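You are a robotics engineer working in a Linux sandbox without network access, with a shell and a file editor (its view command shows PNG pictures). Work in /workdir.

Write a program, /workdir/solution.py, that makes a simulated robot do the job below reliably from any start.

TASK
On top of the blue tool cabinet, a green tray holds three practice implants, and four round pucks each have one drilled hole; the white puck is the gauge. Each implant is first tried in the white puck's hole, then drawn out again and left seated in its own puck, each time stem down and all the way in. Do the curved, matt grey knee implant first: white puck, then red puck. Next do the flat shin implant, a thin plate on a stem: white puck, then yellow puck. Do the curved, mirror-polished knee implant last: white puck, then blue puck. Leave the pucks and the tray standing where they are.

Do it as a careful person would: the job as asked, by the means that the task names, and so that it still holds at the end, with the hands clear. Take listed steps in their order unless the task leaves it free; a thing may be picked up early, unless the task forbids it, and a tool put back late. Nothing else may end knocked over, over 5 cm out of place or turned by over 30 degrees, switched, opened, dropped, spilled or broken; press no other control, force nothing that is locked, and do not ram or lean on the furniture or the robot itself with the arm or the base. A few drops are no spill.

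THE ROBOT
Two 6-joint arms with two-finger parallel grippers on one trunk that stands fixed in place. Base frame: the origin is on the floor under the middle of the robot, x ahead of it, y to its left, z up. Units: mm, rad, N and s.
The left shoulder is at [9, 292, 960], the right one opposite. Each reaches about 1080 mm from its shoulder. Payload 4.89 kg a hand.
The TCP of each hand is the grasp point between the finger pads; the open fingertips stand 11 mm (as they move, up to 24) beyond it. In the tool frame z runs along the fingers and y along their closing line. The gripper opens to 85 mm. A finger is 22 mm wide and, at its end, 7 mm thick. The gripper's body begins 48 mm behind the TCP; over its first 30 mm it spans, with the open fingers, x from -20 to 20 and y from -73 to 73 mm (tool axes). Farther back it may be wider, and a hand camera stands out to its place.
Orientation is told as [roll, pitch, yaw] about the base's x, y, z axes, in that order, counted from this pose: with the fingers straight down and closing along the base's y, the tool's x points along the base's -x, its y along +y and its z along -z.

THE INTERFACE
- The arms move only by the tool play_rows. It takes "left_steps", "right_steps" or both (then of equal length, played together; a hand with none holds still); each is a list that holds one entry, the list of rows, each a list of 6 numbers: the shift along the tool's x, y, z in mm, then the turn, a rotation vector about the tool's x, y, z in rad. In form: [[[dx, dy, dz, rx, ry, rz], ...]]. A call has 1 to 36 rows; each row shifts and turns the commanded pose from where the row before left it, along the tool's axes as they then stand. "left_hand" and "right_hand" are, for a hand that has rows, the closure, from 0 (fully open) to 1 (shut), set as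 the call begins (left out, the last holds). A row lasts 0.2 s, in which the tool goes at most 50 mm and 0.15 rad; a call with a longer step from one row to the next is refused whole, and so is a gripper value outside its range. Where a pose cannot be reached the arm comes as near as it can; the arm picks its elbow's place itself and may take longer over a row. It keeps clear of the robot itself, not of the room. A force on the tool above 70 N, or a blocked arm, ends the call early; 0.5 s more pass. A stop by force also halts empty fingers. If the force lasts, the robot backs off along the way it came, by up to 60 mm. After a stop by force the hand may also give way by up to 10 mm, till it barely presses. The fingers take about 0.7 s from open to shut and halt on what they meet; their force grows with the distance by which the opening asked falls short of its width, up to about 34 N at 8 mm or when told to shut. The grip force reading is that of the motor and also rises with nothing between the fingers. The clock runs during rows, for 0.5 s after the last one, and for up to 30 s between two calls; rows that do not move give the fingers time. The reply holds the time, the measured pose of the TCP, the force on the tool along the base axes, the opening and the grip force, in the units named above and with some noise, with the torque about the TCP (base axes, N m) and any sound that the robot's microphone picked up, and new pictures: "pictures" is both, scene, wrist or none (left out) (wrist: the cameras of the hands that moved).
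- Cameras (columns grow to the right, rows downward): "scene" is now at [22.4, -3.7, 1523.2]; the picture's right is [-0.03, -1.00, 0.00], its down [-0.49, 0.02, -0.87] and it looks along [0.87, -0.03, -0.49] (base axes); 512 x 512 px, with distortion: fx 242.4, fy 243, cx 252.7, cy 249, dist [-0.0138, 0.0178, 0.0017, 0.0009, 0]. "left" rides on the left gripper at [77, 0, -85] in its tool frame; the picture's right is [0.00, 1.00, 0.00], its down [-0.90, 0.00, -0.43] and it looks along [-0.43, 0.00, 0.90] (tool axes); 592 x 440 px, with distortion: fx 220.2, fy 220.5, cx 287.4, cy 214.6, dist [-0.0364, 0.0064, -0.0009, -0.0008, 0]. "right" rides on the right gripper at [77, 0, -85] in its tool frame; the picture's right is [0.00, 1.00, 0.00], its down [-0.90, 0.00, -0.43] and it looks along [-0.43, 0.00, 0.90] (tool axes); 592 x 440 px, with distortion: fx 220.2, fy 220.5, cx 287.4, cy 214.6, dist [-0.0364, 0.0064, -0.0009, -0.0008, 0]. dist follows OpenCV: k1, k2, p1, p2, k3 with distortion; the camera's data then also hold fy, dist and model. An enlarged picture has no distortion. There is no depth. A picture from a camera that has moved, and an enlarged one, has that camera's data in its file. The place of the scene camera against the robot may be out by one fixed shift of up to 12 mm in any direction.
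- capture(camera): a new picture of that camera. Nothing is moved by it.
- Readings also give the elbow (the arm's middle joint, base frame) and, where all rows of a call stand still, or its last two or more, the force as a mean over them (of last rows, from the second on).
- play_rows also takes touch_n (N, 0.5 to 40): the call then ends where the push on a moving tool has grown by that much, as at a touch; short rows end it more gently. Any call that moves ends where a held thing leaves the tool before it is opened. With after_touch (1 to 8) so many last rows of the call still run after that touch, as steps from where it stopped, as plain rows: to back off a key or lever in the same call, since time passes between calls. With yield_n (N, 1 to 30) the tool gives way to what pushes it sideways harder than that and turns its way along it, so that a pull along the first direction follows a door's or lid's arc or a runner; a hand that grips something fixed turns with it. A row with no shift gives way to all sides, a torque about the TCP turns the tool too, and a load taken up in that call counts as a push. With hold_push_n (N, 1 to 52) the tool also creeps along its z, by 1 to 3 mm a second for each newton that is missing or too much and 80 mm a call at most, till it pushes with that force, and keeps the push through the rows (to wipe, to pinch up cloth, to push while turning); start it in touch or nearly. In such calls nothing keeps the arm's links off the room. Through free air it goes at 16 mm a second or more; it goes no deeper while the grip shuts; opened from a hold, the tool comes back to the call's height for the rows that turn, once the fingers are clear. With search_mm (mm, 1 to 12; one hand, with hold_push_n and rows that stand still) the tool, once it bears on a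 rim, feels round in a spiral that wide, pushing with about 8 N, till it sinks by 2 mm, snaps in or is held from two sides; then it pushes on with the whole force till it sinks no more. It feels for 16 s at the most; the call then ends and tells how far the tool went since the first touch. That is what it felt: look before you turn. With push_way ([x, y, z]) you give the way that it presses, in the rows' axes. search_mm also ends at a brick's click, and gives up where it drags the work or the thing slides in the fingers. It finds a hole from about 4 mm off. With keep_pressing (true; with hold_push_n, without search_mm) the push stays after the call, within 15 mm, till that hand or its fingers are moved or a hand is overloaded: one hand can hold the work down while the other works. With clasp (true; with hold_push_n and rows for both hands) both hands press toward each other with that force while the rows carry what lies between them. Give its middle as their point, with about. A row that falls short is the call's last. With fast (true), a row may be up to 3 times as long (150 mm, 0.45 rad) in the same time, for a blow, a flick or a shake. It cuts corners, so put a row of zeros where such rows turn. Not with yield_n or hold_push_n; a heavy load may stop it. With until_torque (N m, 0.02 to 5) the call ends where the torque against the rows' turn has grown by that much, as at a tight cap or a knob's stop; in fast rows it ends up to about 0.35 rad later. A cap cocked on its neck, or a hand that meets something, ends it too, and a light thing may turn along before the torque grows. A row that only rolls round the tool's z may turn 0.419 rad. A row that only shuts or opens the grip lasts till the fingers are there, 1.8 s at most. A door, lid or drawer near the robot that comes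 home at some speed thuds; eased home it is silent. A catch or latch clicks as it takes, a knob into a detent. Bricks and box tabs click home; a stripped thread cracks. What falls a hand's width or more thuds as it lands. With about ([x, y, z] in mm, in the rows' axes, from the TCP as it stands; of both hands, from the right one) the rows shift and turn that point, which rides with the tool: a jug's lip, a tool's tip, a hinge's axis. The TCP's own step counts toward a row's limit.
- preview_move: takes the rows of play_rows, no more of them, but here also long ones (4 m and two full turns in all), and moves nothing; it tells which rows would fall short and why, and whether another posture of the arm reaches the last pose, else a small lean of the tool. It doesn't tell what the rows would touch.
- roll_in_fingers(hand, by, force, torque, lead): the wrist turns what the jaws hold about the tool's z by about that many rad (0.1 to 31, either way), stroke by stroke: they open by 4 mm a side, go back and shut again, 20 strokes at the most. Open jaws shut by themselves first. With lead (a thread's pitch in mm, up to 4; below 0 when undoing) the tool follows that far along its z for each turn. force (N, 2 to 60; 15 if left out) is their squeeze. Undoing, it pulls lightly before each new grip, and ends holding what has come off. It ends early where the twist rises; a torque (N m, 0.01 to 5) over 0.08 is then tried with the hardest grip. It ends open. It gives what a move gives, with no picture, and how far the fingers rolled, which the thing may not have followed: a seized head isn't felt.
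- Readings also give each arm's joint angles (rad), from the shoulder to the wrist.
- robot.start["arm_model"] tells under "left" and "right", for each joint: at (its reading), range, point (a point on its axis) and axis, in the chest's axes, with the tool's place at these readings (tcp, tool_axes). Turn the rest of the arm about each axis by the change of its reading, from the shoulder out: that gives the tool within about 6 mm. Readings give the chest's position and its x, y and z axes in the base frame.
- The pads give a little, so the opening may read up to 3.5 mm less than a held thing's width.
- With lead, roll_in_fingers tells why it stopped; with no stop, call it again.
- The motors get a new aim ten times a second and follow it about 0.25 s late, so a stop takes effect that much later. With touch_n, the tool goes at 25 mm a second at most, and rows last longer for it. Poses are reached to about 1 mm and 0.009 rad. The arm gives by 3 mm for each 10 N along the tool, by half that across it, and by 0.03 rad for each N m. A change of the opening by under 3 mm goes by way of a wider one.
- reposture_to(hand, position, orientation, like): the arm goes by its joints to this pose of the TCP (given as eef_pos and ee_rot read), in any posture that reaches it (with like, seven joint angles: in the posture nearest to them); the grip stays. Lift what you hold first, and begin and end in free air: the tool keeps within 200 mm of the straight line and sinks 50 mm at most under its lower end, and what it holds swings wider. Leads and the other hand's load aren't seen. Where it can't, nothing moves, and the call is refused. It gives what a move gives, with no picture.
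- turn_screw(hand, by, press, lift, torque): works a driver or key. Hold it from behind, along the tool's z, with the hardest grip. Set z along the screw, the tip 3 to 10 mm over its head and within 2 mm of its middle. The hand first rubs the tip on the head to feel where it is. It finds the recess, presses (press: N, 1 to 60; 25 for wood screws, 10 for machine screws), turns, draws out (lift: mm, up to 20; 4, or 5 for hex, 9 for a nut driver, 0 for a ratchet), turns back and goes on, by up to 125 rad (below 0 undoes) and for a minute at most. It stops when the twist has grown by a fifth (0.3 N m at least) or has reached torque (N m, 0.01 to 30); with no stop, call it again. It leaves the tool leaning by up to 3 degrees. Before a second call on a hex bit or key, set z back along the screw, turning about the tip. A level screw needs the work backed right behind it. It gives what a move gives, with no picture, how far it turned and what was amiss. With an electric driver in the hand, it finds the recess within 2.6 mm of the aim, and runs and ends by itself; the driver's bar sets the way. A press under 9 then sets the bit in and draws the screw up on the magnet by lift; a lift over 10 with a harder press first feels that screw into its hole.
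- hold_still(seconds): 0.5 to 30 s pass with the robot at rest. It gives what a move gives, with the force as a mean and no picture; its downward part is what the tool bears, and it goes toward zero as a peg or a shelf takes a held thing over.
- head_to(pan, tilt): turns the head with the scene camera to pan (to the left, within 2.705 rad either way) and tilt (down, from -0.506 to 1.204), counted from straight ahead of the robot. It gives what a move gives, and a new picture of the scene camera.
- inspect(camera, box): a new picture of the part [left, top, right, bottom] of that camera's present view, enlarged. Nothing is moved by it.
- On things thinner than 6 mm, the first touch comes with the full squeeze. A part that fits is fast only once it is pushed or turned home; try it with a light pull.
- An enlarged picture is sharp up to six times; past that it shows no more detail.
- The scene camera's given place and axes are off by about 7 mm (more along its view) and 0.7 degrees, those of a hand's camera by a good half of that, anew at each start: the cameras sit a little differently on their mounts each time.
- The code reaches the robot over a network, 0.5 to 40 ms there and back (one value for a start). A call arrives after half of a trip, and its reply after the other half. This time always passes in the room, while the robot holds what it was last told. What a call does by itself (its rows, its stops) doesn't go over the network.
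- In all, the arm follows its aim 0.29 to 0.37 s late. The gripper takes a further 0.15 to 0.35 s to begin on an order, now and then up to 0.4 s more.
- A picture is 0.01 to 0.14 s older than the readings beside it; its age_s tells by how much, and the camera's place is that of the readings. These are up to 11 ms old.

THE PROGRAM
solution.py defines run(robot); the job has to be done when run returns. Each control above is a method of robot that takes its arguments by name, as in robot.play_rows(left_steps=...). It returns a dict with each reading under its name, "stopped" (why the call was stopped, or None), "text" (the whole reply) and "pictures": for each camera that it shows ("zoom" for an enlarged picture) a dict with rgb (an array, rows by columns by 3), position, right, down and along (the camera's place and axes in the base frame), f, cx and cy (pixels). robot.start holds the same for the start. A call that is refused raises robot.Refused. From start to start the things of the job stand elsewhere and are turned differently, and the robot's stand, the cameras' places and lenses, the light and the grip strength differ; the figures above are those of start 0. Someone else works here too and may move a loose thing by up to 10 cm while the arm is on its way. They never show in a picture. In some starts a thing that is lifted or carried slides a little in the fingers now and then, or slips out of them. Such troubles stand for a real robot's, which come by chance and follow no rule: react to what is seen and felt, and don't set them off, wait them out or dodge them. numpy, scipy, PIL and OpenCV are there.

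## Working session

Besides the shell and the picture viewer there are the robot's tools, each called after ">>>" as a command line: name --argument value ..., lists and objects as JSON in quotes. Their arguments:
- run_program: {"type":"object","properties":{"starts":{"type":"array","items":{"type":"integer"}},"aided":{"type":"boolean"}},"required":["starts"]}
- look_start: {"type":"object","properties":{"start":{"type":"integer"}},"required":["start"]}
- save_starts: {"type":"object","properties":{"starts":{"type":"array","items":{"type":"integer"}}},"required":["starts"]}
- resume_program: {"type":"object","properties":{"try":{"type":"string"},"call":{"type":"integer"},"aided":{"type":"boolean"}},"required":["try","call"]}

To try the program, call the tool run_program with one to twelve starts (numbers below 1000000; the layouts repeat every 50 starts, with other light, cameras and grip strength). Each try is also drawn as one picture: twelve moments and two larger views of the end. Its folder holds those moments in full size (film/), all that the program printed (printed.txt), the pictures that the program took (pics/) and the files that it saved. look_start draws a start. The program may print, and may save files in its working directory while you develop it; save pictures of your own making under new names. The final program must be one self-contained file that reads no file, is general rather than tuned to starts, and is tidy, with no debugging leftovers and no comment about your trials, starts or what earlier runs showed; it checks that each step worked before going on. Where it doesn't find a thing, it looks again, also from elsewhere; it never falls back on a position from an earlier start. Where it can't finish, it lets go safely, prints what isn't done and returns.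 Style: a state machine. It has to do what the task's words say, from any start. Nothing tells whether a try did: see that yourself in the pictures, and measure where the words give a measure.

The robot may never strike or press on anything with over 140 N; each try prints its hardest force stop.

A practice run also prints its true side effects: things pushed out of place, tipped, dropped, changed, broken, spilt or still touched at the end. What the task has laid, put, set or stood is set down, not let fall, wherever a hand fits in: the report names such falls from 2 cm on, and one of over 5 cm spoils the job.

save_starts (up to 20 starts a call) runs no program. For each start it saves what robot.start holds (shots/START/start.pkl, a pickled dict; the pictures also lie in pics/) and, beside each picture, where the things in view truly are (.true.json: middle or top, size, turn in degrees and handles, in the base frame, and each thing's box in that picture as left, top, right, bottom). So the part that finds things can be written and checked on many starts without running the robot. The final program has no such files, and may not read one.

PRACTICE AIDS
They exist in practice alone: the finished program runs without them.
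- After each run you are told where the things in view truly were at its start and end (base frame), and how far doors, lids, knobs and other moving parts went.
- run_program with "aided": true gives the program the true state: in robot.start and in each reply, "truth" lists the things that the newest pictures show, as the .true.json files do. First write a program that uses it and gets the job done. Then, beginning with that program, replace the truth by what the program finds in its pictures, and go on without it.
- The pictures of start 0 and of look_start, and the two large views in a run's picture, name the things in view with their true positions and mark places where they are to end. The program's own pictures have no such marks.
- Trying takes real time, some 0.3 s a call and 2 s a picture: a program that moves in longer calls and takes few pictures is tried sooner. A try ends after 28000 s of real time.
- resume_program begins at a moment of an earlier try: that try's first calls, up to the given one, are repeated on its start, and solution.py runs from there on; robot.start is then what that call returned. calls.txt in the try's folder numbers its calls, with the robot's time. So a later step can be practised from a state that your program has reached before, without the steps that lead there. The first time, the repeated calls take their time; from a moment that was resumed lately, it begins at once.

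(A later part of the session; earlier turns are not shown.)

```bash
cd /workdir && cat src/a_geom.py src/b_*.py
```

```text
import functools
import itertools

import cv2
import numpy as np
from scipy import ndimage
from scipy.spatial.transform import Rotation

# ---------------------------------------------------------------- geometry

UP = np.array([0.0, 0.0, 1.0])
TOOL_DOWN = np.diag([-1.0, 1.0, -1.0])


def unit(v):
    v = np.asarray(v, float)
    return v / np.maximum(np.linalg.norm(v, axis=-1, keepdims=True), 1e-12)


def turn(vector):
    return cv2.Rodrigues(np.asarray(vector, float))[0]


def turn_vector(matrix):
    return Rotation.from_matrix(matrix).as_rotvec()


class Pose:
    """A rigid placement: axes R (as columns) and origin p."""

    def __init__(self, p=(0, 0, 0), R=None):
        self.p = np.array(p, float)
        self.R = np.eye(3) if R is None else np.array(R, float)

    def __matmul__(self, other):
        return Pose(self.p + self.R @ other.p, self.R @ other.R)

    def __call__(self, points):
        return np.asarray(points, float) @ self.R.T + self.p

    def inverse(self):
        return Pose(-self.R.T @ self.p, self.R.T)

    def shifted(self, shift):
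        return Pose(self.p + shift, self.R)

    def raised(self, height):
        return self.shifted(UP * height)

    def at_height(self, z):
        return self.raised(z - self.p[2])

    def nudged(self, step, about):
        """Shifted by step[:3] and turned by step[3:] about the given point."""
        R = turn(step[3:])
        return Pose(about + R @ (self.p - about) + step[:3], R @ self.R)

    def gap(self, other):
        cosine = (np.trace(self.R.T @ other.R) - 1) / 2
        return np.linalg.norm(self.p - other.p), np.arccos(np.clip(cosine, -1, 1))

    def toward(self, other, share):
        swing = turn_vector(self.R.T @ other.R)
        return Pose(self.p + share * (other.p - self.p), self.R @ turn(share * swing))


def upright(p, yaw=0.0):
    return Pose(p, turn(UP * yaw))


def leaning(lean, yaw):
    """Tool axes with the fingers tipped forward by lean, forward being the heading yaw."""
    return turn(UP * yaw) @ turn([0, -lean, 0]) @ TOOL_DOWN


def heading(vector):
    return np.arctan2(vector[1], vector[0])


# ---------------------------------------------------------------- the arms

CAMERA_TILT = 0.444
CAMERA_MOUNT = Pose([77, 0, -85], turn([0, -CAMERA_TILT, 0]) @ turn(UP * np.pi / 2))
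FULL_OPENING = 85.0
STILL = [0.0] * 6
TOUCHED = "row's line"
WRIST_FOLD = 2.65
BALL = unit([way for way in itertools.product(range(-2, 3), repeat=3) if way[2] <= 0 and np.abs(way).max() == 2])


class Kinematics:
    """The arm's chain as robot.start tells it, in the base frame."""

    def __init__(self, model, chest):
        self.used = [i for i, axis in enumerate(model["axis"]) if np.any(axis)]
        self.at = np.array(model["at"])[self.used]
        self.low, self.high = np.array(model["range"])[self.used].T
        self.points = chest(model["point"])[self.used]
        self.axes = unit(np.array(model["axis"])[self.used] @ chest.R.T)
        self.tool = chest @ Pose(model["tcp"], Rotation.from_matrix(np.array(model["tool_axes"]).T).as_matrix())

    def forward(self, q):
        R, p = np.eye(3), np.zeros(3)
        points, axes = np.empty((6, 3)), np.empty((6, 3))
        for i in range(6):
            points[i], axes[i] = R @ self.points[i] + p, R @ self.axes[i]
            R = R @ turn(self.axes[i] * (q[i] - self.at[i]))
            p = points[i] - R @ self.points[i]
        return Pose(p, R) @ self.tool, points, axes

    def wrist_points(self, q, radius):
        """Points round the forearm's end and the wrist's housings."""
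        tool, points, _ = self.forward(q)
        corners = np.vstack([0.3 * points[2] + 0.7 * points[3], points[3:], tool([0, 0, -242])])
        return (np.linspace(corners[:-1], corners[1:], 5)[..., None, :] + radius * BALL).reshape(-1, 3)

    def solve(self, pose, q, margin):
        """Joint angles near q that give the pose with a margin (rad) from limits and singular postures, or None."""
        for _ in range(25):
            tool, points, axes = self.forward(q)
            miss = np.r_[(pose.p - tool.p) / 300, cv2.Rodrigues(pose.R @ tool.R.T)[0].ravel()]
            if np.abs(miss).max() < 1e-3:
                inside = np.all(q > self.low + margin) and np.all(q < self.high - margin)
                return q if inside and q[2] > 2.5 * margin and 2 * margin < abs(q[4]) < WRIST_FOLD - margin else None
            J = np.vstack([np.cross(axes, tool.p - points).T / 300, axes.T])
            step = np.linalg.solve(J.T @ J + 1e-4 * np.eye(6), J.T @ miss)
            q = q + step * min(1.0, 0.5 / np.abs(step).max())
        return None

    def follow(self, q, start, poses, margin=0.14):
        """The joint angles all along straight moves through the poses, or None."""
        course = []
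        for pose in poses:
            far, angle = start.gap(pose)
            count = int(max(far / 70, angle / 0.35)) + 1
            for k in range(1, count + 1):
                q = self.solve(start.toward(pose, k / count), q, margin)
                if q is None:
                    return None
                course.append(q)
            start = pose
        return course


class Arm:
    """One arm with its gripper and camera; it keeps track of the commanded pose."""

    def __init__(self, robot, side):
        start = robot.start
        self.robot, self.side = robot, side
        chest = Pose(start["chest position"], np.array(start["chest axes"]).T)
        self.chain = Kinematics(start["arm_model"][side], chest)
        self.lens = start["pictures"][side]
        self.shoulder = self.chain.points[0]
        self.mount_error, self.calibrated, self.parked = Pose(), False, False
        self.read(start)
        self.aim = self.pose

    def read(self, reply):
        side = self.side
        axes = Rotation.from_euler("xyz", reply[side + "_ee_rot"]).as_matrix() @ TOOL_DOWN
        self.pose = Pose(reply[side + "_eef_pos"], axes)
        self.joints = np.array(reply[side + "_joint angles"])[self.chain.used]
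        self.opening = reply[side + "_gripper_width"]
        self.force = np.array(reply.get(side + "_mean force", reply[side + "_ft_force"]))

    def strain(self, tool):
        """A cost for how far out and how far off its easy posture the arm has to go for the pose."""
        stretch = np.linalg.norm(tool([0, 0, -242]) - self.shoulder)
        ease = Pose(tool.p, leaning(0.4, heading(tool.p - self.shoulder))).gap(tool)[1]
        return np.inf if stretch > 910 else max(0, stretch - 600) / 1000 + max(0, stretch - 800) / 100 + 0.15 * ease ** 2

    def drawn_up(self, tool, rise, inward):
        """The pose raised, and brought toward the shoulder by a share of the rise."""
        return tool.shifted(rise * (UP + inward * unit((self.shoulder - tool.p) * (1, 1, 0))))

    def play(self, rows, closure=None, **options):
        if closure is not None:
            options[self.side + "_hand"] = float(closure)
        reply = self.robot.play_rows(**{self.side + "_steps": [rows]}, **options)
        self.read(reply)
        return reply["stopped"]

    def move(self, poses, step=45.0, rest=0, **options):
        """Straight moves through the poses; returns why they were stopped, or None."""
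        poses = [poses] if isinstance(poses, Pose) else poses
        stops, last = [], self.aim
        for pose in poses:
            far, angle = last.gap(pose)
            count = max(1, int(np.ceil(max(far / step, angle / min(0.14, step / 280)))))
            stops += [last.toward(pose, k / count) for k in range(1, count + 1)]
            last = pose
        stops += [last] * rest
        for first in range(0, len(stops), 36):
            course = [self.aim] + stops[first:first + 36]
            steps = [a.inverse() @ b for a, b in zip(course, course[1:])]
            stopped = self.play([np.r_[s.p, turn_vector(s.R)].round(5).tolist() for s in steps], **options)
            self.aim = course[-1]
            if stopped and TOUCHED in stopped:
                way = unit(course[-1].p - course[0].p)
                self.aim = self.aim.shifted(way * ((self.pose.p - self.aim.p) @ way))
            far, angle = self.aim.gap(self.pose)
            if not stopped and (far > 15 or angle > 0.06):
                stopped = "the arm fell short"
            if stopped:
                break
        if far > 3.5 or angle > 0.025 or (stopped and TOUCHED not in stopped):
            self.aim = self.pose
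        return stopped

    def reposture(self, pose):
        """Goes to the pose by the joints, into a posture like the one at the start."""
        orientation = Rotation.from_matrix(pose.R @ TOOL_DOWN).as_euler("xyz").tolist()
        like = list(self.robot.start[self.side + "_joint angles"])
        self.read(self.robot.reposture_to(hand=self.side, position=pose.p.tolist(), orientation=orientation, like=like))
        self.aim = self.pose

    def grip(self, opening):
        self.play([STILL], closure=np.clip(1 - opening / FULL_OPENING, 0, 1))

    def camera(self, tool=None):
        return (tool or self.pose) @ CAMERA_MOUNT @ self.mount_error

    def picture(self):
        return View(self.robot.capture(camera=self.side)["pictures"][self.side], self)

    def close_up(self, points, margin=8.0):
        """An enlarged picture that takes in the points with a margin (mm) round them."""
        whole = View(self.lens, pose=self.camera())
        pixels, size = whole.project(points), np.array(whole.size)
        margin = margin * whole.f[0] / max(whole.depth(points).min(), 60)
        low, high = pixels.min(0) - margin, pixels.max(0) + margin
        span = size * np.clip(((high - low) / size).max(), 1 / 6, 0.99)
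        corner = np.clip((low + high - span) / 2, 0, size - 1 - span)
        box = [int(v) for v in np.r_[corner, corner + span]]
        return View(self.robot.inspect(camera=self.side, box=box)["pictures"]["zoom"], self)
```

```bash
cd /workdir && cat src/c_view.py src/d_solid.py src/e_fit.py
```

```text
# ---------------------------------------------------------------- pictures

class View:
    """A picture with its camera; the camera's axes are right, down and along."""

    def __init__(self, picture, arm=None, pose=None):
        axes = np.array([picture["right"], picture["down"], picture["along"]]).T
        self.told = Pose(picture["position"], Rotation.from_matrix(axes).as_matrix())
        self.pose = pose or (self.told @ arm.mount_error if arm else self.told)
        self.hand = arm and (arm.pose.inverse(), hand_boxes(arm.opening)[[0, 3, 4, 5, 6, 7, 8]] + np.array([-0.7, 0.7])[:, None])
        self.f = np.array([picture["f"], picture.get("fy", picture["f"])])
        self.centre = np.array([picture["cx"], picture["cy"]])
        self.dist = np.array(picture.get("dist", np.zeros(5)), float)
        self.rgb = picture["rgb"]
        self.size = self.rgb.shape[1::-1]
        self.twin = None

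    def pair_with(self, earlier):
        """Heeds only edges that an earlier picture shows at the same place too: those that ride with the camera."""
        earlier.pose, earlier.twin, self.twin = self.pose, None, earlier

    def depth(self, points):
        return (np.asarray(points) - self.pose.p) @ self.pose.R[:, 2]

    def grain(self, point):
        """The size (mm) of a pixel at the point."""
        return self.depth(point) / self.f[0]

    def project(self, points):
        local = (np.asarray(points, float) - self.pose.p) @ self.pose.R
        flat = local[..., :2] / np.maximum(local[..., 2:], 1.0)
        if self.dist.any():
            k1, k2, p1, p2, k3 = self.dist
            x, y = flat[..., 0], flat[..., 1]
            r = np.minimum(x * x + y * y, 4.0)
            gain = 1 + r * (k1 + r * (k2 + r * k3))
            flat = np.stack([x * gain + 2 * p1 * x * y + p2 * (r + 2 * x * x),
                             y * gain + 2 * p2 * x * y + p1 * (r + 2 * y * y)], -1)
        return flat * self.f + self.centre

    def rays(self, pixels):
        flat = (np.asarray(pixels, float).reshape(-1, 2) - self.centre) / self.f
        if self.dist.any():
            flat = cv2.undistortPoints(flat[:, None], np.eye(3), self.dist)[:, 0]
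        return np.c_[flat, np.ones(len(flat))] @ self.pose.R.T

    def on_level(self, pixels, z):
        rays = self.rays(pixels)
        return self.pose.p + rays * ((z - self.pose.p[2]) / rays[:, 2:])

    def shows(self, points, border=2):
        pixels = self.project(points)
        inside = np.all((pixels >= border) & (pixels <= np.array(self.size) - 1 - border), -1)
        seen = inside & (self.depth(points) > 20)
        if self.hand:
            to_tool, boxes = self.hand
            _, near, far = passage(to_tool(points)[..., None, :], to_tool(self.pose.p), boxes[:, 0], boxes[:, 1])
            seen &= np.all(near >= far, -1)
        return seen

    def tones(self):
        return cv2.GaussianBlur(np.log(self.rgb.astype(np.float32) + 30), (0, 0), 0.8)

    def sample(self, image, pixels):
        flat = np.ascontiguousarray(pixels, np.float32).reshape(len(pixels), -1, 2)
        values = cv2.remap(image, flat, None, cv2.INTER_LINEAR, borderMode=cv2.BORDER_REPLICATE)
        return values.reshape(pixels.shape[:-1] + image.shape[2:])

    def contrast(self, points, across, offsets):
        """How strong an edge is at each offset (mm) across each point."""
        pixels = self.project(points)
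        step = self.project(points + across) - pixels
        normal = unit(step)
        line = pixels[:, None] + step[:, None] * offsets[None, :, None]
        change = 0
        for side in (-1.5, 0, 1.5):
            beside = line + side * (normal[:, ::-1] * (1, -1))[:, None]
            change = change + self.sample(self.tones, beside + normal[:, None]) - self.sample(self.tones, beside - normal[:, None])
        strength = np.linalg.norm(change, axis=-1) / 3
        return np.sqrt(strength * self.twin.contrast(points, across, offsets)) if self.twin else strength

    def nearest_edges(self, points, across, reach):
        """The offset (mm) of the likeliest edge within reach of each point, and a weight for it."""
        offsets = np.linspace(-2, 2, 41) * reach
        strength = self.contrast(points, across, offsets)
        peak = (strength[:, 1:-1] >= strength[:, :-2]) & (strength[:, 1:-1] > strength[:, 2:])
        merit = peak * np.sqrt(strength[:, 1:-1]) * np.exp(-0.5 * (offsets[1:-1] / reach) ** 2)
        row, best = np.arange(len(points)), merit.argmax(1) + 1
        before, top, after = (strength[row, best + k] for k in (-1, 0, 1))
        shift = np.clip(0.5 * (before - after) / np.minimum(before - 2 * top + after, -1e-9), -1, 1)
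        return offsets[best] + shift * (offsets[1] - offsets[0]), peak.any(1) * top ** 2 / (top ** 2 + 0.1 ** 2)


# ---------------------------------------------------------------- shapes

HOLE_DEPTH, PUCK_HEIGHT = 26.0, 46.0
PUCK_HOLES = [(0, 0, 20)]
TRAY_HOLES = [(x, y, 8) for x in (-42.5, 42.5) for y in (-85, 0, 85)]


def passage(points, eye, low, high):
    """The way from each point to the eye, and the distances along it at which it enters and leaves a box."""
    way = unit(eye - points) + 1e-9
    ends = np.stack([(low - points) / way, (high - points) / way])
    return way, np.maximum(ends.min(0).max(-1), 0), np.minimum(ends.max(0).min(-1), np.linalg.norm(eye - points, axis=-1))


class Solid:
    """A body made of tubes, each a grid of rings [along, round, xyz] that is closed at both ends."""

    def __init__(self, tubes, cell=0.5, spacing=2.0, creases=True):
        edges, skin = [], []
        for tube in tubes:
            tube = np.concatenate([tube[:1] * 0 + tube[0].mean(0), tube, tube[:1] * 0 + tube[-1].mean(0)])
            beside = np.roll(tube, -1, 1)
            faces = np.cross(beside[1:] - tube[:-1], tube[1:] - beside[:-1])
            faces = unit(faces * np.sign(np.sum(faces * (tube[:-1] + beside[1:] - 2 * tube.mean((0, 1))))))
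            for group in ((tube[1:-1], beside[1:-1], faces[:-1], faces[1:]),
                          (tube[:-1], tube[1:], faces, np.roll(faces, 1, 1))):
                edges.append(np.stack(group, 2).reshape(-1, 4, 3))
            skin.append(np.stack([tube[:-1], beside[:-1], tube[1:], beside[1:]], 2).reshape(-1, 4, 3))
        a, b, n1, n2 = np.concatenate(edges).transpose(1, 0, 2)
        length = np.linalg.norm(b - a, axis=1)
        count = np.ceil(length / spacing - 1e-6).astype(int) * (np.sum(n1 * n2, 1) < 0.99999)
        which = np.repeat(np.arange(len(a)), count)
        share = (np.arange(len(which)) - np.repeat(np.cumsum(count) - count, count) + 0.5) / count[which]
        self.points = a[which] + (b - a)[which] * share[:, None]
        self.spans = (b - a)[which] / count[which, None]
        self.n1, self.n2 = n1[which], n2[which]
        self.sharp = creases & (np.sum(self.n1 * self.n2, 1) < 0.6)
        self.fill(np.concatenate(skin), cell)

    def fill(self, quads, cell):
        self.cell, self.low = cell, quads.min((0, 1)) - 2 * cell
        self.high = quads.max((0, 1)) + 2 * cell
        self.middle, self.radius = (self.low + self.high) / 2, np.linalg.norm(self.high - self.low) / 2
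        filled = np.zeros(np.ceil((self.high - self.low) / cell).astype(int) + 1, bool)
        sides = [np.maximum(np.linalg.norm(quads[:, k] - quads[:, 0], axis=1),
                            np.linalg.norm(quads[:, 3] - quads[:, 3 - k], axis=1)) for k in (1, 2)]
        counts = 2 ** np.ceil(np.log2(np.array(sides).T / (0.6 * cell) + 2)).astype(int)
        for nu, nv in np.unique(counts, axis=0):
            u, v = (w.ravel() for w in np.meshgrid(np.linspace(0, 1, nu), np.linspace(0, 1, nv)))
            blend = np.stack([(1 - u) * (1 - v), u * (1 - v), (1 - u) * v, u * v], 1)
            dots = blend @ quads[np.all(counts == (nu, nv), 1)]
            filled[tuple(np.rint((dots.reshape(-1, 3) - self.low) / cell).astype(int).T)] = True
        self.filled = ndimage.binary_fill_holes(filled)
        dots = np.argwhere(filled) * cell + self.low
        self.skin = dots[np.unique(np.floor((dots - self.low) / 2) @ (1e6, 1e3, 1), return_index=True)[1]]
        self.centre = self.skin.mean(0)

    def holds(self, points):
        index = np.rint((points - self.low) / self.cell).astype(int)
        index = np.clip(index, 0, np.array(self.filled.shape) - 1)
        return self.filled[index[..., 0], index[..., 1], index[..., 2]]

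    def hides(self, points, eye):
        """Whether the body stands between the points and the eye (both in its own frame)."""
        way, near, far = passage(points, eye, self.low, self.high)
        hidden, passes = np.zeros(len(points), bool), near < far
        if passes.any():
            along = np.linspace(near[passes], far[passes], 40).T
            hidden[passes] = self.holds(points[passes, None] + way[passes, None] * along[..., None]).any(1)
        return hidden

    def edges(self, eye):
        """Samples of the outlines and creases that the eye sees: points, directions across them, lengths."""
        rays = unit(self.points - eye)
        s1, s2 = np.sum(self.n1 * rays, 1), np.sum(self.n2 * rays, 1)
        rim = s1 * s2 < 0
        index = np.flatnonzero(rim | (self.sharp & (s1 < 0) & (s2 < 0)))
        across = np.cross(self.spans[index], rays[index])
        length, outward, rim = np.linalg.norm(across, axis=1), unit(self.n1[index] + self.n2[index]), rim[index]
        across = unit(across * np.sign(np.sum(across * outward, 1) + 1e-9)[:, None])
        beside = self.points[index] + np.where(rim[:, None], across, outward) * 2.2 * self.cell
        seen = ~self.hides(beside, eye) & (length > 0.15)
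        seen &= ~(rim & self.holds(beside + rays[index] * 4 * self.cell))
        return self.points[index[seen]], across[seen], length[seen]


def lathe(profile, at=(0, 0), sides=32):
    angle = np.arange(sides) * 2 * np.pi / sides
    return np.array([np.c_[at[0] + r * np.cos(angle), at[1] + r * np.sin(angle), np.full(sides, z)] for r, z in profile])


def prism(outline, levels):
    return np.array([np.c_[outline, np.full(len(outline), z)] for z in levels])


def block(low, high):
    corners = [(low[0], low[1]), (high[0], low[1]), (high[0], high[1]), (low[0], high[1])]
    return prism(np.array(corners, float), (low[2], high[2]))


def knee_solid():
    """The knee implant: a C-shaped shell round the y axis, notched toward -x, its stem's tip at the origin."""
    first, last, notch = np.radians([-103.7, 117.1, -14.6])
    tail = np.array([0, 0.4, 1.3, 3, 5.5, 9]) / 28
    angles = np.r_[first + tail, np.radians([-74, -66, -58, -50, -42]), notch - np.array([6, 3.6, 1.8, 0.6, 0]) / 28,
                   np.radians(np.linspace(-9, 90, 12)), last - tail[::-1]]
    arc, rings = np.linspace(0, np.pi / 2, 5), []
    for angle in angles:
        from_end = min(angle - first, last - angle) * 28
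        corner = (6.6 if angle < 0 else 8.8) * (1 - np.sqrt(1 - (1 - min(from_end / 9, 1)) ** 2))
        cleft = np.sqrt(1 - (1 - np.clip((notch - angle) * 28 / 9, 0, 1)) ** 2)
        inner, outer = 8.7 * cleft + corner * (angle < 0), 29.87 - corner
        lining = min(19.4 / max(np.cos(angle), 0.1), 21.8 / max(abs(np.sin(angle)), 0.1),
                     20.3 / max(np.cos(abs(angle) - np.pi / 4), 0.1))
        scale = min(1, (outer - inner) / 15)
        shoulder, lip = 6.9 * scale, 6.2 * cleft * scale + 0.5
        y = np.r_[outer - shoulder * (1 - np.cos(arc)), np.linspace(outer - shoulder, inner + lip, 7)[1:-1],
                  inner + lip * (1 - np.cos(arc[::-1]))]
        drop = np.r_[2.57 * (1 - np.sin(arc)), np.zeros(5), 1.6 * cleft * (1 - np.sin(arc[::-1]))]
        radius = 28.66 - 2 * np.exp(-(y / 9.5) ** 2) - drop - 1.07 * (1 - min(from_end / 6, 1)) ** 2
        y, radius = np.r_[inner, outer, y], np.r_[lining, lining, np.maximum(radius, lining + 0.3)]
        rings.append(np.c_[radius * np.sin(angle), y, 49.12 + radius * np.cos(angle)])
    stem = lathe([(5, 0), (6, 1), (6, 56.3), (9.6, 66.5), (9.6, 69)], sides=24)
    solid = Solid([np.array(rings), np.array(rings) * (1, -1, 1), stem])
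    solid.spans[(np.abs(solid.points[:, 1]) < 0.05) & (np.abs(solid.spans[:, 1]) < 0.05) & (solid.points[:, 2] > 30)] = 0
    return solid


def shin_outline():
    angle = np.linspace(0, 2 * np.pi, 48, endpoint=False)
    y = 34.7 * np.sign(np.sin(angle)) * np.abs(np.sin(angle)) ** 0.9
    return np.c_[np.maximum(23.3 * np.sign(np.cos(angle)) * np.abs(np.cos(angle)) ** 0.9, -15 - 0.36 * np.abs(y)), y]


def shin_solid():
    """The shin implant: a kidney-shaped plate, notched toward -x, its stem's tip at the origin."""
    outline = shin_outline()
    along = unit(np.roll(outline, -1, 0) - np.roll(outline, 1, 0))
    recess = outline + 2.3 * along[:, ::-1] * (-1, 1)
    plate = np.concatenate([prism(outline, (46.5, 52)), prism(recess, (52, 50.6))])
    fin = np.array([block((3, -1.3, 34.8), (6, 1.3, 34.8))[0], block((3, -1.3, 46.5), (21.3, 1.3, 46.5))[0]])
    stem = lathe([(5, 0), (6, 1), (6, 34), (8.4, 44), (8.4, 46)], sides=24)
    return Solid([plate, stem, upright((0, 0, 0), 1.83)(fin), upright((0, 0, 0), -1.83)(fin)])


def puck_solid():
    profile = [(44.6, 0), (46, 1.4), (46, 18.6), (44.6, 20), (16, 20), (16, 45.1), (15.1, 46), (7.9, 46), (6.9, 45), (6.9, 20)]
    return Solid([lathe(profile, sides=48)], creases=False)


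def tray_solid():
    basin = [block((-87.5 + inset, -130 + inset, z), (87.5 - inset, 130 - inset, z))[0]
             for inset, z in ((0, 0), (0, 26.3), (5.8, 26.3), (5.8, 8))]
    boss = [(13.8, 7), (13.8, 33.2), (13, 34), (8.2, 34), (7.2, 33), (7.2, 8)]
    return Solid([np.array(basin)] + [lathe(boss, hole[:2], 24) for hole in TRAY_HOLES], cell=1.0, spacing=3.0)


def fingertip(opening):
    """How far the fingertips stand beyond the TCP."""
    return 11 + 0.91 * (np.sqrt(57 ** 2 - (opening / 2 - 4.5) ** 2) - 42.5)


def hand_boxes(opening):
    """The gripper as boxes [low corner, high corner] in the tool's frame."""
    half, tip = opening / 2, fingertip(opening)
    boxes = [((-20, -38, -100), (20, 38, -48)), ((-38, -38, -150), (38, 38, -85)), ((-60, -22, -135), (95, 22, -87))]
    for x, near, far, back, front in ((11, half, half + 7.5, tip - 38, tip), (8, half, half + 14, tip - 38, tip - 6),
                                      (14, half - 3, half + 31, tip - 56, tip - 38),
                                      (20, 0, max(half + 31, 64), -84, tip - 52)):
        boxes += [((-x, near, back), (x, far, front)), ((-x, -far, back), (x, -near, front))]
    return np.array(boxes, float)


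@functools.cache
def hand_points(opening):
    """Points on the edges of the gripper's boxes, and on their middle lines."""
    points = []
    for low, high in hand_boxes(opening):
        for axis in range(3):
            counts = [int((high - low)[k] / 7) + 2 if k == axis else 3 for k in range(3)]
            points += itertools.product(*map(np.linspace, low, high, counts))
    return np.unique(np.round(points, 1), axis=0)


# ---------------------------------------------------------------- fitting shapes to pictures

MOUNT_SLACK = (4, 4, 4, 0.01, 0.01, 0.01)


class Thing:
    """A loose thing; an implant that stands in a hole knows its holder."""

    def __init__(self, name, solid, colour=None, holes=(), grips=(), rests=(), pose=None):
        self.name, self.solid, self.colour = name, solid, colour
        self.holes, self.grips, self.rests = holes, grips, rests
        self.pose, self.holder, self.tried_grips = pose, None, []

    @property
    def middle(self):
        return self.pose(self.solid.middle)

    @property
    def surface(self):
        return self.pose(self.solid.skin[::5])

    def hides(self, points, eye):
        to_own = self.pose.inverse()
        return self.solid.hides(to_own(points), to_own(eye))

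    def edges(self, view, scene):
        """The edge samples that the view should show, as Solid.edges gives them but in the base frame."""
        points, across, length = self.solid.edges(self.pose.inverse()(view.pose.p))
        points, across = self.pose(points), across @ self.pose.R.T
        seen = view.shows(points)
        for other in scene:
            if other is not self and other.pose and seen.any():
                seen[seen] = ~other.hides(points[seen] + unit(view.pose.p - points[seen]) * 2, view.pose.p)
        return points[seen], across[seen], length[seen]

    def agreement(self, views, scene, tolerance=0.5):
        """The share of its edges that the views bear out."""
        found, total = 0.0, 20.0
        for view in views:
            points, across, length = self.edges(view, scene)
            if len(points):
                reach = max(tolerance, 1.3 * view.grain(self.middle))
                offset, weight = view.nearest_edges(points, across, reach)
                found += np.sum(length * weight * np.exp(-(offset / reach) ** 4))
                total += length.sum()
        return found / total

    def fit(self, views, scene, slack, reaches, frame=None, arm=None):
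        """Moves the pose till its edges lie on those in the views, and returns their agreement.

        The slack tells how far it may be out, along and about the frame's axes; the reaches how far
        edges are looked for, round by round. With an arm, that camera's mount is fitted as well.
        """
        frame, expected, mount = frame or Pose(self.middle), self.pose, arm and arm.mount_error
        stiffness = np.diag(np.r_[slack, MOUNT_SLACK if arm else ()] ** -2.0)
        moved = np.zeros(len(stiffness))
        for reach in reaches:
            slopes, offsets, weights, widths = [], [], [], []
            for view in views:
                points, across, length = self.edges(view, scene)
                if len(points):
                    width = max(reach, view.grain(self.middle))
                    offset, weight = view.nearest_edges(points, across, width)
                    lever = points - frame(moved[:3])
                    slope = [across @ frame.R, np.cross(lever, across) @ frame.R]
                    if arm:
                        slope += [-across @ view.pose.R, -np.cross(points - view.pose.p, across) @ view.pose.R]
                    slopes.append(np.hstack(slope))
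                    offsets.append(offset)
                    weights.append(weight * length / (0.4 + width ** 2))
                    widths.append(np.full(len(offset), 0.6 * width))
            if not slopes:
                return 0.0
            slope, offset, weight, width = map(np.concatenate, (slopes, offsets, weights, widths))
            step = np.zeros(len(moved))
            for _ in range(4):
                trust = weight / (1 + ((offset - slope @ step) / width) ** 2)
                step = np.linalg.solve(slope.T @ (slope * trust[:, None]) + stiffness,
                                       slope.T @ (trust * offset) - stiffness @ moved)
            moved += step
            self.pose = expected.nudged(np.r_[frame.R @ moved[:3], frame.R @ moved[3:6]], frame.p)
            if arm:
                arm.mount_error = mount @ Pose(moved[6:9], turn(moved[9:]))
                for view in views:
                    view.pose = view.told @ arm.mount_error
        return self.agreement(views, scene)
```

```bash
cd /workdir && cat src/f_find.py
```

```text
# ---------------------------------------------------------------- finding things

CABINET_HEIGHT = 960.0
CABINET_SIZE = np.array([456.0, 680.0])
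MAP_LOW, MAP_HIGH = np.array([250.0, -660.0]), np.array([1150.0, 660.0])
HUES = {"red": (0, 11, 80), "yellow": (25, 9, 100), "green": (77, 17, 45), "blue": (107, 9, 65)}


class ColourMap:
    """A picture laid flat on a plane a little over the mat, seen from above."""

    CELL = 3.0

    def __init__(self, view, level):
        self.view, self.level = view, level
        x, y = np.meshgrid(*(np.arange(a, b, self.CELL) for a, b in zip(MAP_LOW, MAP_HIGH)), indexing="ij")
        self.places = np.stack([x, y, np.full(x.shape, level + 15)], -1)
        flat = view.sample(cv2.GaussianBlur(view.rgb, (0, 0), 0.7), view.project(self.places))
        hue, saturation, value = cv2.cvtColor(flat, cv2.COLOR_RGB2HSV).astype(int).transpose(2, 0, 1)
        masks = {colour: (np.abs((hue - middle + 90) % 180 - 90) <= spread) & (saturation > least) & (value > 30)
                 for colour, (middle, spread, least) in HUES.items()}
        masks.update(white=(saturation < 65) & (value > 115), dark=(saturation < 65) & (value < 95))
        seen = view.shows(self.places)
        self.masks = {colour: np.float32(mask & seen) for colour, mask in masks.items()}

    def cover(self, colour, footprint, scale=1.0):
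        """For each place, the share of a convex footprint, laid there and scaled, that has the colour."""
        hull = cv2.convexHull(np.float32(footprint[:, 1::-1] / self.CELL))[:, 0]
        middle = (hull.min(0) + hull.max(0)) / 2
        cells = np.rint(np.clip(middle + (hull - middle) * scale, -140, 140)).astype(np.int32)
        half = np.abs(cells).max()
        kernel = cv2.fillConvexPoly(np.zeros((2 * half + 1,) * 2, np.float32), cells + half, 1)
        return cv2.filter2D(self.masks[colour], -1, kernel / kernel.sum(), borderType=cv2.BORDER_CONSTANT)

    def peak(self, score):
        return self.places[np.unravel_index(score.argmax(), score.shape)]

    def cabinet(self):
        """The low and high corner of the cabinet's top, a dark mat inside a blue rim; None if it isn't seen."""
        corners = np.array(list(itertools.product((-0.5, 0.5), repeat=2))) * CABINET_SIZE
        inner, edge, outer = (self.cover("blue", corners, scale) * scale ** 2 for scale in (0.96, 1, 1.04))
        score = (edge - inner - 0.5 * (outer - edge)) / 0.08 * self.cover("dark", corners)
        return self.peak(score)[:2] + corners[[0, 3]] if score.max() > 0.05 else None

    def likely_poses(self, thing, top):
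        """Where patches of the thing's colour and size lie on the cabinet's top, the best first."""
        def match(footprint):
            return 2 * (self.cover(thing.colour, footprint) - self.cover(thing.colour, footprint, 1.41))

        skin = thing.solid.skin[::7]
        rough = match(skin) * np.all((self.places[..., :2] > top[0] + 15) & (self.places[..., :2] < top[1] - 15), -1)
        for _ in range(3):
            if rough.max() < 0.25:
                return
            near, found = self.peak(rough), []
            around = np.linalg.norm(self.places - near, axis=-1) < thing.solid.radius
            for yaw in np.arange(-0.5, 0.5, 1 / 24) * np.pi if len(thing.holes) > 1 else [0.0]:
                pixels = self.view.project(upright(near, yaw).at_height(self.level)(skin))
                score = match(self.view.on_level(pixels, near[2]) - near) * around
                found.append((score.max(), upright(self.peak(score), yaw).at_height(self.level)))
            yield max(found, key=lambda pair: pair[0])[1]
            rough[around] = 0


def seated_poses(implant, holder, hole, views, scene):
    """The best fit of the implant to the views if it stands in that hole: its agreement and pose."""
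    trial, scored, scene = Thing(implant.name, implant.solid), [], [thing for thing in scene if thing is not implant]
    for yaw in np.arange(24) * np.pi / 12:
        trial.pose = holder.pose @ upright(hole, yaw)
        scored.append((trial.agreement(views, scene, 2.0), trial.pose))
    fitted = []
    for _, trial.pose in sorted(scored, key=lambda pair: -pair[0])[:3]:
        fitted.append((trial.fit(views, scene, (1, 1, 0.5, 0.02, 0.02, 0.3), (3, 2, 1.5, 1, 0.6), Pose(trial.pose.p)), trial.pose))
    return max(fitted, key=lambda pair: pair[0])


def glitter(knee, views):
    """How much fine detail a knee's outer face shows: much if it mirrors the room, little if it is matt."""
    angle, y = (v.ravel() for v in np.meshgrid(np.linspace(-1.2, 1.2, 50), np.r_[-23:-12, 13:24]))
    normals = np.c_[np.sin(angle), 0 * y, np.cos(angle)]
    points, detail = knee.pose(28.6 * normals + np.c_[0 * y, y, 0 * y + 49]), []
    for view in views:
        seen = view.shows(points) & (np.sum(normals @ knee.pose.R.T * unit(view.pose.p - points), 1) > 0.45)
        fine = view.tones - cv2.GaussianBlur(view.tones, (0, 0), 1.2 / view.grain(knee.middle))
        detail += list(np.linalg.norm(view.sample(fine, view.project(points)), axis=-1).ravel()[seen])
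    return np.mean(detail)


# ---------------------------------------------------------------- finding an implant that lies anyhow

def stray_metal(view, scene, top, level):
    """A mask of the bare metal on the cabinet's top that no known thing accounts for."""
    def paint(points, value):
        if np.all(view.depth(points) > 10):
            cv2.fillConvexPoly(free, cv2.convexHull(np.clip(view.project(points), -3000, 3000).astype(np.int32)), value)

    rows, columns = np.indices(view.size[::-1])[:, ::4, ::4]
    pixels = np.c_[columns.ravel(), rows.ravel()]
    places = view.on_level(pixels, level + 15)
    free = np.all((places[:, :2] > top[0] + 16) & (places[:, :2] < top[1] - 16), 1) & (view.depth(places) > 0)
    free = cv2.resize(np.uint8(free).reshape(rows.shape), view.size, interpolation=cv2.INTER_NEAREST)
    for thing in scene:
        if thing.pose and thing.colour in (None, "white"):
            paint(thing.middle + 1.06 * (thing.surface - thing.middle), 0)
    for box in view.hand[1] if view.hand else ():
        paint(view.hand[0].inverse()(list(itertools.product(*(box + [[-2], [2]]).T))), 0)
    _, saturation, value = cv2.split(cv2.cvtColor(cv2.GaussianBlur(view.rgb, (0, 0), 0.8), cv2.COLOR_RGB2HSV))
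    grey = (free > 0) & (saturation < 55)
    mat = np.clip(np.percentile(value[grey], 30), 35, 75) if grey.any() else 255
    return np.float32(grey & (value > 1.5 * mat + 12))


def metal_places(views, masks, places):
    """For each place, how much stray metal the views show round it."""
    shares = []
    for view, mask in zip(views, masks):
        blurred = cv2.GaussianBlur(mask, (0, 0), 16 / max(np.median(view.grain(places)), 0.2))
        shares.append(view.sample(blurred, view.project(places)) * view.shows(places))
    return np.mean(np.sqrt(shares), 0) ** 2


def spread_directions(count):
    z = 1 - (2 * np.arange(count) + 1) / count
    angle = np.arange(count) * np.pi * (3 - np.sqrt(5))
    return np.c_[np.sqrt(1 - z * z) * np.cos(angle), np.sqrt(1 - z * z) * np.sin(angle), z]


@functools.cache
def all_turns():
    """Orientations about eight degrees apart."""
    tilts = [Rotation.align_vectors([way], [UP])[0].as_matrix() for way in spread_directions(560)]
    return np.array([tilt @ turn(UP * yaw) for tilt in tilts for yaw in np.arange(36) * np.pi / 18])


@functools.cache
def outlines(solid):
    """Directions all round a solid, and evenly spread samples of the edges seen from each."""
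    ways, samples = spread_directions(500), []
    for way in ways:
        points, across, length = solid.edges(solid.centre + 220 * way)
        picks = np.searchsorted(np.cumsum(length), (np.arange(56) + 0.5) / 56 * length.sum())
        samples.append((points[picks] - solid.centre, across[picks]))
    return ways, np.float32(samples)


def edge_patches(view, centre, shifts):
    """Round the centre, at 1.5 mm a cell: the evidence for an edge in eight directions, at each shift."""
    span = (np.arange(336) - 167.5) * 0.5
    sight = unit(centre - view.pose.p)
    right = unit(np.cross(view.pose.R[:, 1], sight))
    axes = np.array([right, np.cross(sight, right)])
    plane = centre + np.stack(np.meshgrid(span, span), -1) @ axes
    tones = cv2.GaussianBlur(view.sample(view.tones, view.project(plane)), (0, 0), 0.7)
    dx, dy = (cv2.Sobel(tones, -1, *order, scale=1 / 4) for order in ((1, 0), (0, 1)))
    xx, xy, yy = (cv2.GaussianBlur(np.sum(a * b, -1), (0, 0), 1.5) for a, b in ((dx, dx), (dx, dy), (dy, dy)))
    evidence = []
    for angle in np.arange(8) * np.pi / 4:
        strength = np.maximum((xx - yy) * np.cos(angle) + 2 * xy * np.sin(angle), 0) / (xx + yy + 0.008)
        spread = cv2.dilate(np.float32(strength ** 3), cv2.getStructuringElement(cv2.MORPH_ELLIPSE, (7, 7)))
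        evidence.append(cv2.GaussianBlur(spread, (0, 0), 2.5)[1::3, 1::3])
    evidence = np.uint8(255 * np.maximum(evidence - 0.6 * np.mean(evidence, 0), 0))
    cells = np.rint(shifts @ axes.T / 3).astype(int)
    steps, which = np.unique(cells, axis=0, return_inverse=True)
    patches = np.stack([np.roll(evidence, (-2 * down, -2 * across), (1, 2)) for across, down in steps], -1)
    return sight, axes, patches, which.ravel()


def matching_poses(solid, views, centre, turns, count):
    """The poses near the centre whose outlines best match the edges in the views."""
    shifts = np.array([s for s in itertools.product(range(-18, 19, 3), repeat=3) if np.linalg.norm(s) < 20])
    ways, samples = outlines(solid)
    prepared = [(view, *edge_patches(view, centre, shifts)) for view in views]
    scores, places = [], []
    for chunk in np.array_split(np.float32(turns), len(turns) // 1000 + 1):
        total = 0
        for view, sight, axes, patches, which in prepared:
            points, across = samples[np.argmax(-sight @ chunk @ ways.T, 1)].transpose(1, 0, 2, 3)
            to_view = (np.float32([*axes, sight]) @ chunk).transpose(0, 2, 1)
            points, across, distance = points @ to_view, across @ to_view, np.linalg.norm(centre - view.pose.p)
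            cells = np.rint(points[..., :2] * (distance / (distance + points[..., 2:])) / 1.5 + 55.5).astype(int).clip(0, 111)
            direction = np.rint(np.arctan2(across[..., 1], across[..., 0]) * 8 / np.pi).astype(int) % 8
            total = total + patches[direction, cells[..., 1], cells[..., 0]].sum(1, dtype=np.uint16)[:, which]
        scores += list(total.max(1))
        places += list(centre + shifts[total.argmax(1)])
    poses = []
    for index in np.argsort(scores)[::-1]:
        pose = Pose(places[index] - turns[index] @ solid.centre, turns[index])
        if all(pose.gap(other)[1] > 0.25 for other in poses):
            poses.append(pose)
            if len(poses) == count:
                break
    return poses


def best_pose(implant, views, scene, poses, slack, frame=None):
    """Fits the implant from each of the poses, and returns the best agreement and its pose."""
    trial, scene = Thing(implant.name, implant.solid), [thing for thing in scene if thing is not implant]
    for reaches, others, keep in (((4, 3, 2, 1.2), [], 6), ((2, 1.5, 1, 0.7, 0.5), scene, 1)):
        fits = [(trial.fit(views, others, slack, reaches, frame), trial.pose) for trial.pose in poses]
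        fits = sorted(fits, key=lambda pair: -pair[0])[:keep]
        poses = [pose for _, pose in fits]
    return fits[0]
```

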